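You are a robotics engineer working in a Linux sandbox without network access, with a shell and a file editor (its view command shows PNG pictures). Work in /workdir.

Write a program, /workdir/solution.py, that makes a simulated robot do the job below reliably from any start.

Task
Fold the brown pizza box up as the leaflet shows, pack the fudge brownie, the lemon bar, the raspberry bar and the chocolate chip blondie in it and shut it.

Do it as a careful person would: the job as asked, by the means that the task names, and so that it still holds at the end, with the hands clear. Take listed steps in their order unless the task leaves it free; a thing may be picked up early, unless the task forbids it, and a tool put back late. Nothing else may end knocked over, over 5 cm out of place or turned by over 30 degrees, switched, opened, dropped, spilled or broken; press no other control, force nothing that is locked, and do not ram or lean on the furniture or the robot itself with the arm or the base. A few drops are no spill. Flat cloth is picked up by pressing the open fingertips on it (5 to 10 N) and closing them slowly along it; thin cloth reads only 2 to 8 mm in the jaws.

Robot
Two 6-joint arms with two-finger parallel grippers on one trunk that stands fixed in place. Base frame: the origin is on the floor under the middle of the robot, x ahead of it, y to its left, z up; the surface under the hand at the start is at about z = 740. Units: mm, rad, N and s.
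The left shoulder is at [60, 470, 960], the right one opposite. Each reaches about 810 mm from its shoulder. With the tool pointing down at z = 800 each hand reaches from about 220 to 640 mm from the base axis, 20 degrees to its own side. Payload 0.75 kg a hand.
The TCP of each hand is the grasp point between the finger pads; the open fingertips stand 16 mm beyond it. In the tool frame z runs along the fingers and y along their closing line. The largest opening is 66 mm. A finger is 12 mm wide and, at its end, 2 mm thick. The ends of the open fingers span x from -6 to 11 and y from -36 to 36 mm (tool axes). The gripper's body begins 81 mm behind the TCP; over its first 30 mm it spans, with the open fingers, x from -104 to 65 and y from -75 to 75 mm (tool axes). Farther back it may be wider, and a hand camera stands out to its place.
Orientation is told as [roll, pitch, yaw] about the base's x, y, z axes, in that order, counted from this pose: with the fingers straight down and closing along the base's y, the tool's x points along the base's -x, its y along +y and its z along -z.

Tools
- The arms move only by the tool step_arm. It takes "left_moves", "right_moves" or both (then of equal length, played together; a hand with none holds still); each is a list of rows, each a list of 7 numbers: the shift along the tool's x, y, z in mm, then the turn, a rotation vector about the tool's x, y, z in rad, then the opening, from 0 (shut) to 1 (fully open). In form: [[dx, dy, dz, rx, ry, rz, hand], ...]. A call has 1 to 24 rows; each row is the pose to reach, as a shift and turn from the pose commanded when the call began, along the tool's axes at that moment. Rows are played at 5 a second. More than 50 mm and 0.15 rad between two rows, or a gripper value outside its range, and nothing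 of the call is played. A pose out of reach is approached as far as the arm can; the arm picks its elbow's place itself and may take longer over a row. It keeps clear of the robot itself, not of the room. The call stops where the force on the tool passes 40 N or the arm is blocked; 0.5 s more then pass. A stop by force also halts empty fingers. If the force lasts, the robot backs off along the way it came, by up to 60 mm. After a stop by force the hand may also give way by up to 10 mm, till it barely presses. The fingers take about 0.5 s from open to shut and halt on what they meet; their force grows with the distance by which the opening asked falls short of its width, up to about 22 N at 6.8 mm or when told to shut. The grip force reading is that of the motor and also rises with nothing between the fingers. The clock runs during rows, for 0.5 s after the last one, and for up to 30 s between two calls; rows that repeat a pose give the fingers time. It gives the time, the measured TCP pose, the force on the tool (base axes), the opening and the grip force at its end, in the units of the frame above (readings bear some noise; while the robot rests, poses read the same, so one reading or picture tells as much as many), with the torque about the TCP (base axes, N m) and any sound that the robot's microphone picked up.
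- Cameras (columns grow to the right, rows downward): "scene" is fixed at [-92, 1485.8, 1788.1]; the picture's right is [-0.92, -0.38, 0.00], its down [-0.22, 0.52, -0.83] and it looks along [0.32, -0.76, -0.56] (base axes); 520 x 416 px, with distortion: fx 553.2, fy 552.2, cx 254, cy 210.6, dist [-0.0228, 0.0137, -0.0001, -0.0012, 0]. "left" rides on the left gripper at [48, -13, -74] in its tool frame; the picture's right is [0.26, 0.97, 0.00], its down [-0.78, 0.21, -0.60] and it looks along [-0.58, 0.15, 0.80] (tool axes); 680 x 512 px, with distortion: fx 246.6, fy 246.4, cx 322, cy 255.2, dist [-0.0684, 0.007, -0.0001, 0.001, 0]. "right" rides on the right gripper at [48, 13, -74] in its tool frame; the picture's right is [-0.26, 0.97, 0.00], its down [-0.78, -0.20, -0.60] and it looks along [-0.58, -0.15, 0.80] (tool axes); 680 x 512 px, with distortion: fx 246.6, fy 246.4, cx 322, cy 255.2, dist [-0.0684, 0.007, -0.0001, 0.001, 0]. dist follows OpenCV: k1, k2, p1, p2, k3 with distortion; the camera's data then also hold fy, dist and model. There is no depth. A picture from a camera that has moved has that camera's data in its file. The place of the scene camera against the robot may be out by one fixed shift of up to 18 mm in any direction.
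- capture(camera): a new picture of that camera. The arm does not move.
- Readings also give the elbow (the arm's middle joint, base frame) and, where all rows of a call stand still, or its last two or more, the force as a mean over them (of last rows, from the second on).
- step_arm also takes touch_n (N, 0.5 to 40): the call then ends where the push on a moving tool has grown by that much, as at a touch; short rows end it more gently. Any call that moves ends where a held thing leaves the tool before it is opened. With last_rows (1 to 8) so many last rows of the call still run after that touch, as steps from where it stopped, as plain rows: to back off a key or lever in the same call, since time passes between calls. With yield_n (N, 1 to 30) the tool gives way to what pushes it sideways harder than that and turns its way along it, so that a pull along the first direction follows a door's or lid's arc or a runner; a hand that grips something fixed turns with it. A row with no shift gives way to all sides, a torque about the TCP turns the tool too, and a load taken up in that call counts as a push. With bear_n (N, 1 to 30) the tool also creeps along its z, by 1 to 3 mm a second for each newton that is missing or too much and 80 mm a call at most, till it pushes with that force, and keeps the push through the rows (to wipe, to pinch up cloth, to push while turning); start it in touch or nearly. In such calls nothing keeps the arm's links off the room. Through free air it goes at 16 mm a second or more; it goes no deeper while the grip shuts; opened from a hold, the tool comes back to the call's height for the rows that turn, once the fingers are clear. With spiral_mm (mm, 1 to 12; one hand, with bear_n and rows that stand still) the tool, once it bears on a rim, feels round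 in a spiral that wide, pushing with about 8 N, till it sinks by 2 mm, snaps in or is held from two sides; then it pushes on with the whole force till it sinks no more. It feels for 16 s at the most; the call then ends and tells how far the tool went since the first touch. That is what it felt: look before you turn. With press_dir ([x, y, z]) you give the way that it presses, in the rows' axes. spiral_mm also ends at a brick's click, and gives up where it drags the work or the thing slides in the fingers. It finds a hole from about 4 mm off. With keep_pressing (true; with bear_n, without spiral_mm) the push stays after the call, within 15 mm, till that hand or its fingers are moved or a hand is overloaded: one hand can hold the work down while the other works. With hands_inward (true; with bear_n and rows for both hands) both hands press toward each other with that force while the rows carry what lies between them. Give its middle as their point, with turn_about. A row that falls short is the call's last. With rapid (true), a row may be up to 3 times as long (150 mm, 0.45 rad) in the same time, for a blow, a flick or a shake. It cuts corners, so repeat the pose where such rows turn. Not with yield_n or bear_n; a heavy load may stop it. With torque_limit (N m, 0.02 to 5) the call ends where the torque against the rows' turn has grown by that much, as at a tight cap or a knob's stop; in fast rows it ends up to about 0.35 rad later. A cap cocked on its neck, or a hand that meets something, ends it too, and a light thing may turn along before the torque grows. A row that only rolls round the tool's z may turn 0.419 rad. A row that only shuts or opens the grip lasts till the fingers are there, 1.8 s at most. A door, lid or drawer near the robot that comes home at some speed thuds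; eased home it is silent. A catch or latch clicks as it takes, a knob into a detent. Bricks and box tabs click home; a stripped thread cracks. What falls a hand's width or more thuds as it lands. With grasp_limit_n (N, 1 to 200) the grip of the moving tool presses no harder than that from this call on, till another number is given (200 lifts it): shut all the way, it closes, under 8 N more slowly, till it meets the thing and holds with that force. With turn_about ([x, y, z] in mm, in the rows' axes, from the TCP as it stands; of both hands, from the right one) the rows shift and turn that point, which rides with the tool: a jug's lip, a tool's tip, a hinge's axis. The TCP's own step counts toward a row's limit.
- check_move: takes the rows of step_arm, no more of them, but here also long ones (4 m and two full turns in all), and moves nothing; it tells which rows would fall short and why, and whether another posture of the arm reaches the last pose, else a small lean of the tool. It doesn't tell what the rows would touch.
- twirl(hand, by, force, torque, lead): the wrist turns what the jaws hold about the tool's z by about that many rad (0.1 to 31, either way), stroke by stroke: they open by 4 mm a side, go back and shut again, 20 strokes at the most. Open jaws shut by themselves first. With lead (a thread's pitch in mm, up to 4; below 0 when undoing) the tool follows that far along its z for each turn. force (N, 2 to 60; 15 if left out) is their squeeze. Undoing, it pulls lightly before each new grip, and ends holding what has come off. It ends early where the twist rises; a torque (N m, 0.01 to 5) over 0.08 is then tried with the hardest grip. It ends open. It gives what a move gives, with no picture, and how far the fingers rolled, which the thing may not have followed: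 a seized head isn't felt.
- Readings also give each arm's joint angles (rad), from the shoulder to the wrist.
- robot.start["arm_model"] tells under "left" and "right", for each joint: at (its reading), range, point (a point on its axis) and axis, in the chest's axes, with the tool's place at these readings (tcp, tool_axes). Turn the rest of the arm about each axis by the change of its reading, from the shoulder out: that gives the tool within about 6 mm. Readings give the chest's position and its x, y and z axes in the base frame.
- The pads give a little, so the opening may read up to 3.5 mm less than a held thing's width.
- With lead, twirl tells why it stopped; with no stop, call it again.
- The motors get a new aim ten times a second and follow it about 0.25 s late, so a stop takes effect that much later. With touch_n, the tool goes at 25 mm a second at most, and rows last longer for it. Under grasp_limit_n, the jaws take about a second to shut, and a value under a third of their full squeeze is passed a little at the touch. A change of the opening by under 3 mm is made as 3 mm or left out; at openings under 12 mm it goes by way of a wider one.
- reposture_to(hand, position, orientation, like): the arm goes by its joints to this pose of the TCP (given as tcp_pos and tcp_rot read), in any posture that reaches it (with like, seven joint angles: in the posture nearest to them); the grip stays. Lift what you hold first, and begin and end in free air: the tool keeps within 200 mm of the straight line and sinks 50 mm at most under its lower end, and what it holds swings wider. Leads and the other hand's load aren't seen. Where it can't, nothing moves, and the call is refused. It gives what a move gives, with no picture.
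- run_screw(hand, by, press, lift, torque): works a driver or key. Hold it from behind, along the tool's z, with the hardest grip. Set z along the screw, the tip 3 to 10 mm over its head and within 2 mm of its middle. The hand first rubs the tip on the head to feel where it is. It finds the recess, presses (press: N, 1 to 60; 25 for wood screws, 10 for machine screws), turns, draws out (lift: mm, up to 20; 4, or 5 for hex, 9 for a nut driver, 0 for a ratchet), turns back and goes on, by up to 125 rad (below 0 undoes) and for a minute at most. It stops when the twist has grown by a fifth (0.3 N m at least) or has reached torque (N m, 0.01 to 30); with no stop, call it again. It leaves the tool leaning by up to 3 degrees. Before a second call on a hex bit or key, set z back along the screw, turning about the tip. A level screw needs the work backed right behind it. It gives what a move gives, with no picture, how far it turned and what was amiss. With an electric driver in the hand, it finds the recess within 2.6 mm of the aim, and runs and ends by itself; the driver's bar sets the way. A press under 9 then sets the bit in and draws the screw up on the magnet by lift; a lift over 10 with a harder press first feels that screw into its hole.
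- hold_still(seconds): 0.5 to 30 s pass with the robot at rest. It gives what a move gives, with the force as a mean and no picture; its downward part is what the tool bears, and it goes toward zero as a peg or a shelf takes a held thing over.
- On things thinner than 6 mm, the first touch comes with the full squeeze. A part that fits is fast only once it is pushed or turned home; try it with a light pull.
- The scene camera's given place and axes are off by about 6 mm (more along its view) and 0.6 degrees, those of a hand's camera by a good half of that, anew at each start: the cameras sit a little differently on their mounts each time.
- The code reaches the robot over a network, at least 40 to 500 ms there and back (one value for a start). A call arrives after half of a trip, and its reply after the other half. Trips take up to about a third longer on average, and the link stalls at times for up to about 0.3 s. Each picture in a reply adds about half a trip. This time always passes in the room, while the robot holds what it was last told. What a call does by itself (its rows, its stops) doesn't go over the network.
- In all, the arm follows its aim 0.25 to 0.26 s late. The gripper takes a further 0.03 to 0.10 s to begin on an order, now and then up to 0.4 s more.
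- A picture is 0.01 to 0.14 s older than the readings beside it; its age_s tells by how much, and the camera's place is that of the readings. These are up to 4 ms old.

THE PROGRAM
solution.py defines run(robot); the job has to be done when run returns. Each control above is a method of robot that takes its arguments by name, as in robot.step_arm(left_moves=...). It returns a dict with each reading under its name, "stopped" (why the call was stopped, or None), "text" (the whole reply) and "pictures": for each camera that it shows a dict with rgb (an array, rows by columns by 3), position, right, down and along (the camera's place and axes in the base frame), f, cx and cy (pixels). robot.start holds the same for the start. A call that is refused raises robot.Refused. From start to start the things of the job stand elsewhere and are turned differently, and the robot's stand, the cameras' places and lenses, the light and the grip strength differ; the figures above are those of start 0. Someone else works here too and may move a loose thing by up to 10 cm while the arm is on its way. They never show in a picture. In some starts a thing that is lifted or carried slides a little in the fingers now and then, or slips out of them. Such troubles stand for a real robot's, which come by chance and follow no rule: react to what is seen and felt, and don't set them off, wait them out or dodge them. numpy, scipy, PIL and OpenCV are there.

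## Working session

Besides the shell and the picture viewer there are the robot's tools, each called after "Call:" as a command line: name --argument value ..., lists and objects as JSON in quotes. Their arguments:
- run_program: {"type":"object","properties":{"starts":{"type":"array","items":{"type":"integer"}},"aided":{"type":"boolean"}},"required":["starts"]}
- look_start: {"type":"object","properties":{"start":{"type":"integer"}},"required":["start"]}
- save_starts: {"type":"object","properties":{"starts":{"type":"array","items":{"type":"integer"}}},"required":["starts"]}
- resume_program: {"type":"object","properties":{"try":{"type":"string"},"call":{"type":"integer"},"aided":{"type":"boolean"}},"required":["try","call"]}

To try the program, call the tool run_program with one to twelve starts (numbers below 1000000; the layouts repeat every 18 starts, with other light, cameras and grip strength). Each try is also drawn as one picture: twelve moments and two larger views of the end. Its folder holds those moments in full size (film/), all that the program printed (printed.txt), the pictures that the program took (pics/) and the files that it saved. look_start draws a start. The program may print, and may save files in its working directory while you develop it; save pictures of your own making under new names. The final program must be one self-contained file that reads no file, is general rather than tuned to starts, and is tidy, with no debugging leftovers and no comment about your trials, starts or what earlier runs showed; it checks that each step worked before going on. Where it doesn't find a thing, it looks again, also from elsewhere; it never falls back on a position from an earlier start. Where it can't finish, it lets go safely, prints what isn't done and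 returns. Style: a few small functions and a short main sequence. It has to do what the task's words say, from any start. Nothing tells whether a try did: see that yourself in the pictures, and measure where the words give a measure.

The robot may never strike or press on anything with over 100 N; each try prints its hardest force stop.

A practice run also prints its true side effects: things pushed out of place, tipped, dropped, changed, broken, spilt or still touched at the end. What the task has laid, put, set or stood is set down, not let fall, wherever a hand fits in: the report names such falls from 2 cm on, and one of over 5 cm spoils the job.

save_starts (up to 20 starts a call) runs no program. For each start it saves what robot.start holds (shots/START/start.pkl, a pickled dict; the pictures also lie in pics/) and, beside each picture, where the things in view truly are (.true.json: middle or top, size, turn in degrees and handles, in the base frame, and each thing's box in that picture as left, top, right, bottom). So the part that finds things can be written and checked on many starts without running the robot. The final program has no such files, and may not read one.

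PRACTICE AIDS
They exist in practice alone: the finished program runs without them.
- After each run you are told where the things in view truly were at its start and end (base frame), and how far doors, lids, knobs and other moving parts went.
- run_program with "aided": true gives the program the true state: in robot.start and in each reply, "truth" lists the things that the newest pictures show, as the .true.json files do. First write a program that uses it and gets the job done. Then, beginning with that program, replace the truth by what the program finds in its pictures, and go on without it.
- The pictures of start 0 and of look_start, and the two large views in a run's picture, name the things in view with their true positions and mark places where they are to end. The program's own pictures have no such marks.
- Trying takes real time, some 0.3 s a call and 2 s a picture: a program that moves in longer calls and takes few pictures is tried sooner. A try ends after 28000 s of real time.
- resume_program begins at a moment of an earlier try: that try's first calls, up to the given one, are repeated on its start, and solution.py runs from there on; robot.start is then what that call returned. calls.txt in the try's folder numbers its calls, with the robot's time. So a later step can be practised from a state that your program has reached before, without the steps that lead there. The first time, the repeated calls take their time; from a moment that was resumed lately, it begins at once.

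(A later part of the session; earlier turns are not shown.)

View /workdir/runs/097_start3/film.png

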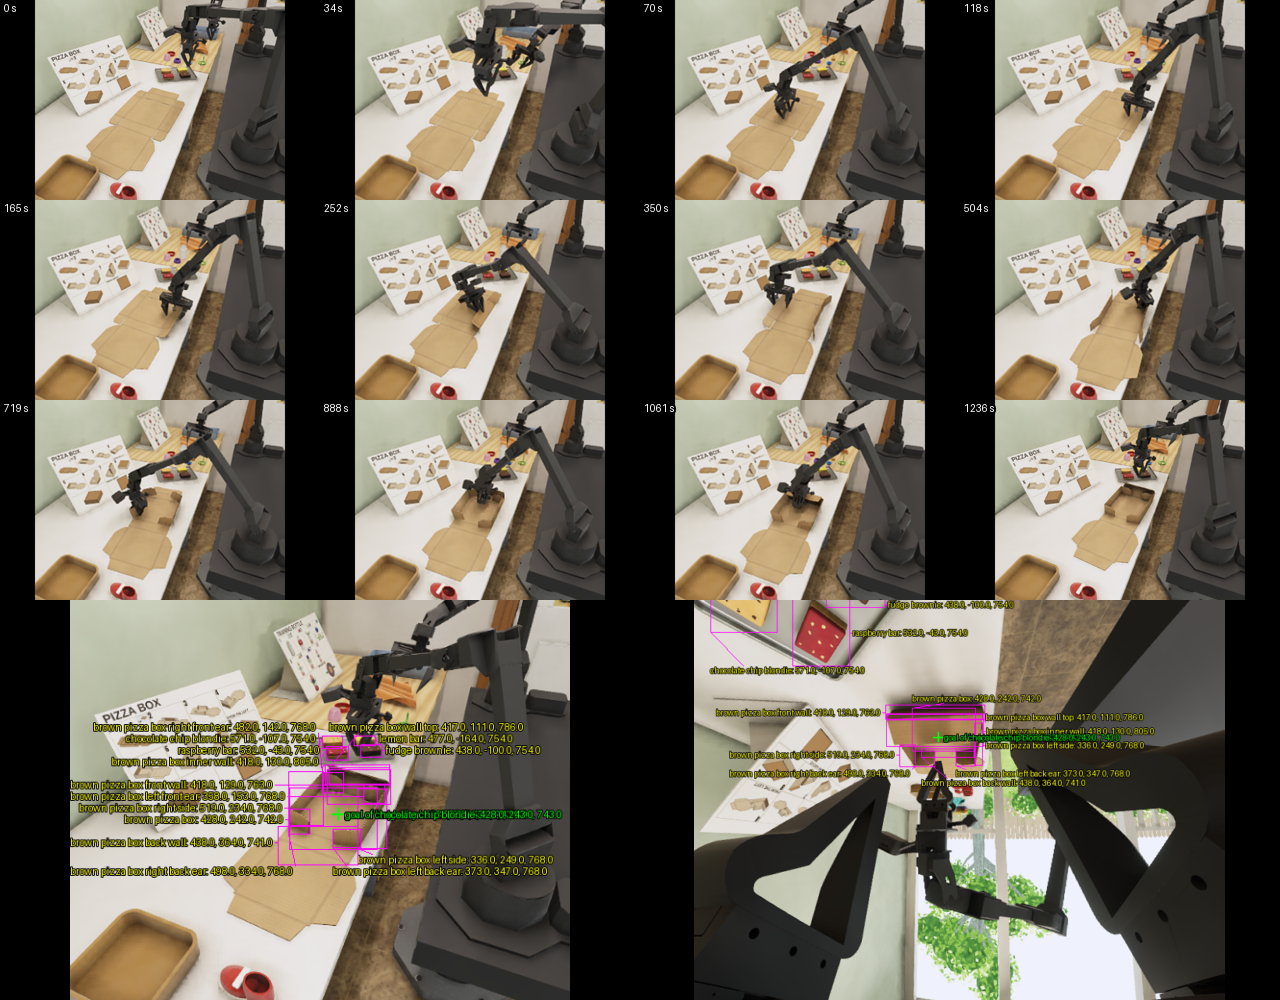

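```bash
cd /workdir; ls old; grep -l "wall top" runs/*/printed.txt | wc -l; grep -h "wall top turns" -r runs/*/*.txt | head -3
```

```text
arm0.py
base.py
c1.py
dev.py
e1.py
e2.py
e3.py
e4.py
e5.py
e6.py
e7.py
e8.py
e9.py
kin.py
mk.py
off.py
ops.py
ops2.py
t1.py
t10.py
t11.py
t12.py
t13.py
t14.py
t15.py
t16.py
t17.py
t18.py
t2.py
t3.py
t4.py
t5.py
t6.py
t7.py
t8.py
t9.py
x0.py
3
```

```bash
cd /workdir && grep -il click runs/*/printed.txt; f=$(grep -il click runs/*/printed.txt | head -1); grep -B22 -A8 -i click $f | cut -c1-220 | head -60
```

```text
runs/066_start0/printed.txt
near    e [0 0 0] F [-5 -4  4] gap 0.0 box [413 236 742] -7 0 lfe=90 ls=91 fw=90 lbe=69 wt=60 iw=119 rs=91 rbe=81 rfe=90
light 90.5 60.5 119.1 tab [-6.14, 2.75] gap 8.4 R [ 1.5  0.3 -0.2] [-3.3 -3.8  3. ] L [-1.7  3.2  6.1] 90.0 90.0
touch 90.5 60.4 119.1 tab [-6.23, 2.76] gap 8.6 R [-2.5  6.4 13. ] [-4.9 -0.3  8. ] L [-0.8  2.6  4.1] 90.0 90.0
gap12 90.2 59.4 117.0 tab [-9.14, 2.99] gap 12.0 R [-4.1  3.3 -5.1] [-5.   0.8  9.8] L [1.8 0.2 1.1] 90.0 90.0
 N32 89.7 69.9 107.0 tab [-9.17, 1.95] gap 12.2 R [-4.7  3.3 -6.6] [-4.2  1.3 36.3] L [ 1.8 -0.6 -0.3] 90.0 90.0
 N34 89.7 69.9 107.0 tab [-9.17, 1.95] gap 12.2 R [-4.6  3.4 -6.6] [-4.3  1.2 35.2] L [0.9 0.3 0.1] 90.0 90.0
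 N35 89.7 69.9 107.0 tab [-9.17, 1.95] gap 12.2 R [-4.5  3.5 -6.6] [-5.6  1.8 35.6] L [ 0.6 -0.3 -0.1] 90.0 90.0
gap11 90.2 66.4 113.5 tab [-6.15, 2.17] gap 9.2 R [-1.7  2.2 -5.7] [-3.7  1.4  5.9] L [ 1.3 -1.6  0.4] 90.0 90.0
 N32 90.0 70.3 109.8 tab [-6.12, 1.77] gap 8.5 R [-2.2  0.3 -6.7] [-0.1  8.2 32.7] L [ 2.4 -2.6 -2.7] 90.0 90.0
 N34 90.0 70.8 109.4 tab [-6.04, 1.72] gap 8.5 R [-2.4  0.8 -6.9] [ 0.  11.1 34.7] L [ 1.8 -2.7 -1.6] 90.0 90.0
 N35 89.9 71.7 108.4 tab [-6.17, 1.63] gap 8.5 R [-2.6  0.6 -7. ] [ 0.1  7.9 35.7] L [ 2.3 -3.  -1.9] 90.0 90.0
gap10 90.0 67.7 111.4 tab [-6.97, 2.06] gap 10.3 R [-0.6 -0.9 -5.6] [-1.3  4.4  3.8] L [ 0.6 -0.3 -0.7] 90.0 90.0
   ! ['heard: click, click']
 N32 89.5 91.2 89.2 tab [-6.23, -0.53] gap 10.1 R [-1.5 -0.5 -8.7] [ 0.1  7.2 30. ] L [ 1.4 -2.7 -0.7] 90.0 90.0
hold 89.5 91.2 89.2 tab [-6.23, -0.53] gap 10.1 R [-1.5 -0.5 -8.7] [ 0.1  7.2 30. ] L [ 1.4 -2.7 -0.7] 90.0 90.0
== mark pr 721
R off 89.6 94.9 85.6 tab [-6.11, -0.97] gap 10.0 R [ 0.  0. -0.] [ 1.7  3.8 -1.9] L [0.9 0.3 0.1] 90.0 90.0
open 89.5 93.2 86.0 tab [-7.38, -0.75] gap 66.0 R [-0.4 -1.5 -0.4] [ 0.5  3.7 -3.1] L [-1.2 -0.2  0. ] 90.0 90.0
free    e [0 0 0] F [ 0  1 -3] gap 66.0 box [416 235 742] -3 0 lfe=90 ls=91 fw=90 lbe=69 wt=93 iw=86 rs=91 rbe=81 rfe=90
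```

```bash
cd /workdir; ls; ls src; wc -l src/*.py
```

```text
last.py
mk.py
offv.py
old
pics
runs
shots
solution.py
src
start0
t19.py
t20.py
t21.py
t22.py
t23.py
t24.py
tools.py
top.py
v
arm.py
blank.py
box.py
dev.py
e1.py
e2.py
front.py
geo.py
hands.py
room.py
survey.py
view.py
  211 src/arm.py
   91 src/blank.py
  112 src/box.py
   56 src/dev.py
   10 src/e1.py
    4 src/e2.py
   88 src/front.py
   88 src/geo.py
  280 src/hands.py
   66 src/room.py
   61 src/survey.py
   97 src/view.py
 1164 total
```

```bash
cd /workdir; cat src/geo.py src/arm.py
```

```text
import cv2
import numpy as np
from numpy.linalg import inv, norm
from scipy.ndimage import map_coordinates
from scipy.optimize import least_squares
from scipy.spatial.transform import Rotation as Rot

# ---------------------------------------------------------------- geometry (mm and degrees)
X, Y, Z = np.eye(3)
DOWN = np.diag([-1., 1, -1])
TIP = 16.0


def sin(degrees):
    return np.sin(np.radians(degrees))


def cos(degrees):
    return np.cos(np.radians(degrees))


def unit(v):
    v = np.asarray(v, float)
    return v / norm(v, axis=-1, keepdims=True)


def heading(v):
    return np.degrees(np.arctan2(v[1], v[0]))


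def pose(p=(0, 0, 0), R=np.eye(3)):
    T = np.eye(4)
    T[:3, :3], T[:3, 3] = R, p
    return T


def turn(axis, degrees):
    return Rot.from_rotvec(np.radians(degrees) * unit(axis)).as_matrix()


def rotvec(R):
    return Rot.from_matrix(R).as_rotvec()


def nudged(v):
    """The pose of a small shift (mm) and turn (degrees)."""
    return pose(v[:3], Rot.from_rotvec(np.radians(v[3:])).as_matrix())


def axes(z, y):
    z = unit(z)
    y = unit(y - z * (z @ y))
    return np.c_[np.cross(y, z), y, z]


def at(p, R, local=(0, 0, TIP)):
    """The pose with these axes whose point `local` lies at p."""
    return pose(np.array(p, float) - R @ local, R)


def between(A, B, t):
    swing = Rot.from_rotvec(rotvec(A[:3, :3].T @ B[:3, :3]) * t).as_matrix()
    return pose(A[:3, 3] + (B[:3, 3] - A[:3, 3]) * t, A[:3, :3] @ swing)


def xf(T, points):
    return np.asarray(points, float) @ T[:3, :3].T + T[:3, 3]


def nearest_rotation(M):
    u, _, vt = np.linalg.svd(M)
    return u @ vt


def offset(T):
    """The shift (mm) and turn (degrees) of a pose."""
    return np.r_[T[:3, 3], np.degrees(rotvec(T[:3, :3]))]


def leaning(tilt, toward, spin=0):
    """Tool axes with the fingers tilted toward a heading; with no spin the camera is underneath."""
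    return turn(Z, toward) @ turn(Y, -tilt) @ turn(Z, spin) @ DOWN


class Trouble(Exception):
    """A step could not be done."""


# ---------------------------------------------------------------- the arms
JOINTS = [0, 1, 3, 4, 5, 6]
# Likely size of an arm's errors: base (6), joint zeros (6), link lengths (15), camera mount (6).
ARM_ERROR = np.r_[[3.8] * 3, [0.33] * 3, 0.45, 0.35, 0.25, 1.5, 1.6, 1.9, [0.4] * 15, [2.8] * 3, [0.25] * 3]


class Chain:
    """An arm's kinematics, with given errors."""

    def __init__(self, model, chest, error=np.zeros(33)):
        base = pose(chest) @ nudged(error[:6])
        shifts = np.cumsum(np.r_[0, 0, 0, error[12:27]].reshape(6, 3), 0)
        self.axis = unit(np.array(model['axis'])[JOINTS]) @ base[:3, :3].T
        self.point = xf(base, np.array(model['point'])[JOINTS] + shifts)
        self.zero = np.array(model['at'])[JOINTS] - np.radians(error[6:12])
        self.limits = np.array(model['range'])[JOINTS].T
        self.home = base @ pose(model['tcp'] + shifts[-1], nearest_rotation(np.array(model['tool_axes']).T))
        self.camera_error = nudged(error[27:])

    def links(self, q):
        """The tool's pose, and each joint's axis with a point on it."""
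        turns = Rot.from_rotvec(self.axis * (q - self.zero)[:, None]).as_matrix()
        R, t, lines = np.eye(3), np.zeros(3), []
        for axis, point, turned in zip(self.axis, self.point, turns):
            lines.append((R @ axis, R @ point + t))
            t, R = t + R @ (point - turned @ point), R @ turned
        return (pose(t, R) @ self.home, *np.swapaxes(lines, 0, 1))

    def tool(self, q):
        return self.links(q)[0]

    def torques(self, q, force, point):
        """Joint torques (N m) to hold the arm up, and to exert a force at a point of the tool."""
        T, axis, on = self.links(q)
        masses = [(on[2], 2), (on[4], 5), (xf(T, -120 * Z), 6)]
        weight = sum((axis * np.cross(p - on, -9.81 * Z)).sum(1) * (np.arange(6) < n) for p, n in masses)
        return weight / 1000, (axis * np.cross(xf(T, point) - on, force)).sum(1) / 1000

    def solve(self, T, q):
        """The joint angles for a pose, starting from q; None if it is out of reach."""
        for _ in range(40):
            now, axis, on = self.links(q)
            miss = np.r_[T[:3, 3] - now[:3, 3], 200 * rotvec(T[:3, :3] @ now[:3, :3].T)]
            if norm(miss) < 0.02:
                break
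            J = np.c_[np.cross(axis, now[:3, 3] - on), 200 * axis].T
            step = np.linalg.solve(J.T @ J + 4 * np.eye(6), J.T @ miss)
            q = np.clip(q + step * min(1, 0.4 / abs(step).max()), *self.limits)
        return q if norm(miss) < 0.5 else None


class Arm:
    """Moves one hand to true poses, leading the command by what friction, weight and load take."""

    def __init__(self, robot, hand):
        self.robot, self.hand, self.other = robot, hand, None
        self.model = robot.start['arm_model'][hand], robot.start['chest position']
        self.told = self.true = Chain(*self.model)
        self.mount = inv(self.told.home) @ camera_pose(robot.start['pictures'][hand])
        self.note(robot.start)
        self.q, self.lean, self.opening = self.q_read, np.zeros(6), self.gap
        self.force_asked, self.force_point, self.force_trim = np.zeros(3), np.zeros(3), 0
        self.command = self.aim()

    def note(self, reply):
        def read(name):
            return np.array(reply[f'{self.hand}_{name}'])

        self.reading = pose(read('tcp_pos'), Rot.from_euler('xyz', read('tcp_rot')).as_matrix() @ DOWN)
        joints = read('joint angles')[JOINTS]
        solved = self.told.solve(self.reading, joints)
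        self.q_read = joints if solved is None else solved
        self.force, self.moment, self.gap = read('contact_force'), read('moment'), float(read('finger_gap'))

    @property
    def T(self):
        return self.true.tool(self.q)

    def away(self, point):
        """The heading from the shoulder to a point."""
        return heading(point - self.true.point[1])

    def strain(self, tips, pointing):
        """How awkward it is to have the fingertips there: too far out, too near in, or the wrist too straight."""
        wrist = tips - 216 * pointing - self.true.point[1]
        out = norm(wrist[:, :2], axis=1)
        slope = np.arctan2(wrist[:, 2], out) - np.arccos(np.minimum(norm(wrist, axis=1) / 606, 1))
        forearm = np.c_[wrist[:, :2] * (np.cos(slope) / out)[:, None], np.sin(slope)]
        bend = np.degrees(np.arccos(np.clip((forearm * pointing).sum(1), -1, 1)))
        far = np.hypot(out - 302, wrist[:, 2] - 47) - 268
        near = np.maximum(310 - norm((tips - self.true.point[1])[:, :2], axis=1), 280 - tips[:, 0])
        return (np.array([far / 8, near / 10, (26 - bend) / 5]).clip(0) ** 2).sum(0)

    def aim(self):
        weight, load = self.told.torques(self.q, self.force_asked, self.force_point)
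        friction = [3, 7.7, 5, 3.3, 4.5, 3.5] + abs(weight - load) * [0, 1.1, 0.7, 0, 0, 0]
        lead = [0, -2.2, -0.6, 0, 0, 0] - weight * [0, 2, 1.1, 10, 5.7, 0] + load * [5, 5.6, 3, 11, 7, 30]
        return self.told.tool(self.q + (lead + self.lean * friction) / 1000)

    def line(self, T, opening=None, step=20):
        """A straight path from where the hand is, as (pose, opening in mm) for each row."""
        start, opening = self.T, self.opening if opening is None else opening
        move = offset(inv(start) @ T)
        rows = int(max(norm(move[:3]) / step, norm(move[3:]) / 7)) + 1
        return [(between(start, T, (i + 1) / rows), opening) for i in range(rows)]

    def commands(self, path):
        joints = [self.q]
        for T, _ in path:
            joints.append(self.true.solve(T, joints[-1]))
            if joints[-1] is None:
                raise Trouble(f'the {self.hand} hand cannot reach {T[:3, 3].round()}')
        commands, last = [], self.command
        for q, (_, opening) in zip(joints[1:], path):
            self.lean, self.q, self.opening = np.clip(self.lean + (q - self.q) / 0.002, -1, 1), q, opening
            aim = self.aim()
            move = offset(inv(last) @ aim)
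            rows = int(max(norm(move[:3]) / 48, norm(move[3:]) / 8.3)) + 1
            commands += [(between(last, aim, (i + 1) / rows), opening) for i in range(rows)]
            last = aim
        return commands

    def rows(self, commands):
        moves = [(inv(self.command) @ T, opening) for T, opening in commands]
        self.command = commands[-1][0]
        return [np.r_[T[:3, 3], rotvec(T[:3, :3]), np.clip(opening / 66, 0, 1)].tolist() for T, opening in moves]

    def follow(self, path, **options):
        return play({self: path}, **options)

    def go(self, T, opening=None, step=20, rest=0, **options):
        path = self.line(T, opening, step)
        return self.follow(path + path[-1:] * rest, **options)

    def load(self, force=(0, 0, 0), point=(0, 0, TIP)):
        """From the next move on, exert this force at this point of the tool."""
        self.force_asked, self.force_point = np.array(force, float), point
        self.force_trim *= any(force)

    def press(self, path, force, point=(0, 0, TIP), **options):
        """Follow a path while pushing; the downward push is trimmed by what is felt."""
        self.load(force + self.force_trim * Z, point)
        reply = self.follow(path, **options)
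        if not reply['stopped']:
            self.force_trim += np.clip(0.7 * (force[2] + self.force[2]), -5, 5)
        return reply

    def posture(self, T):
        """The joint angles with the least twisted wrist for a pose; None if it is out of reach."""
        seeds = [np.array([np.radians(self.away(T[:3, 3])), 0.5, 1, roll, bend, -roll])
                 for roll in (0, -1.2, 1.2) for bend in (0.8, -0.6)]
        found = [q for q in (self.true.solve(T, seed) for seed in [self.q] + seeds) if q is not None]
        return min(found, key=lambda q: abs(q[3]) + abs(q[5]) + 0.1 * abs(q - self.q).sum(), default=None)

    def travel(self, T):
        """Go by the joints through free air; this also puts the robot's aim in step with ours."""
        q = self.posture(T)
        if q is None:
            raise Trouble(f'the {self.hand} hand cannot reach {T[:3, 3].round()}')
        self.load()
        self.lean, self.q = np.clip(self.lean + (q - self.q) / 0.002, -1, 1), q
        self.command = self.aim()
        angles = Rot.from_matrix(self.command[:3, :3] @ DOWN).as_euler('xyz')
        reply = self.robot.reposture_to(hand=self.hand, position=self.command[:3, 3].tolist(),
                                        orientation=angles.tolist(), like=np.insert(q, 2, 0).tolist())
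        take_in([self], reply)

    def rise(self, height=75, opening=None):
        self.load()
        self.go(pose(height * Z) @ self.T, opening, step=14)

    def view(self):
        """A picture from this hand, placed by the arm's true kinematics."""
        view = View(self.robot.capture(camera=self.hand)['pictures'][self.hand], self.hand)
        told = pose(self.reading[:3, 3], view.T[:3, :3] @ self.mount[:3, :3].T)
        q = self.told.solve(told, self.q_read)
        view.q = self.q_read if q is None else q
        view.T = self.camera(self.true, view.q)
        return view

    def camera(self, chain, q):
        return chain.tool(q) @ self.mount @ chain.camera_error


def take_in(moved, reply):
    """Note a reply's readings; a stop leaves both arms aiming at where they are."""
    for arm in (moved[0], moved[0].other):
        arm.note(reply)
        if reply['stopped']:
            arm.lean, arm.command = np.zeros(6), arm.reading
            arm.q = arm.q_read if arm in moved else arm.q
        elif f'{arm.hand} hand out of reach' in reply['text']:
            arm.q = arm.q_read
            arm.command = arm.aim()
    extras(reply)  #D


def play(paths, **options):
    """Play the arms' paths together, up to a stop."""
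    commands = {arm: arm.commands(path) for arm, path in paths.items()}
    count = max(map(len, commands.values()))
    for first in range(0, count, 24):
        rows = {f'{arm.hand}_moves': arm.rows((list_ + list_[-1:] * count)[first:min(first + 24, count)])
                for arm, list_ in commands.items()}
        reply = next(iter(paths)).robot.step_arm(**rows, **options)
        take_in(list(paths), reply)
        if reply['stopped']:
            break
    return reply
```

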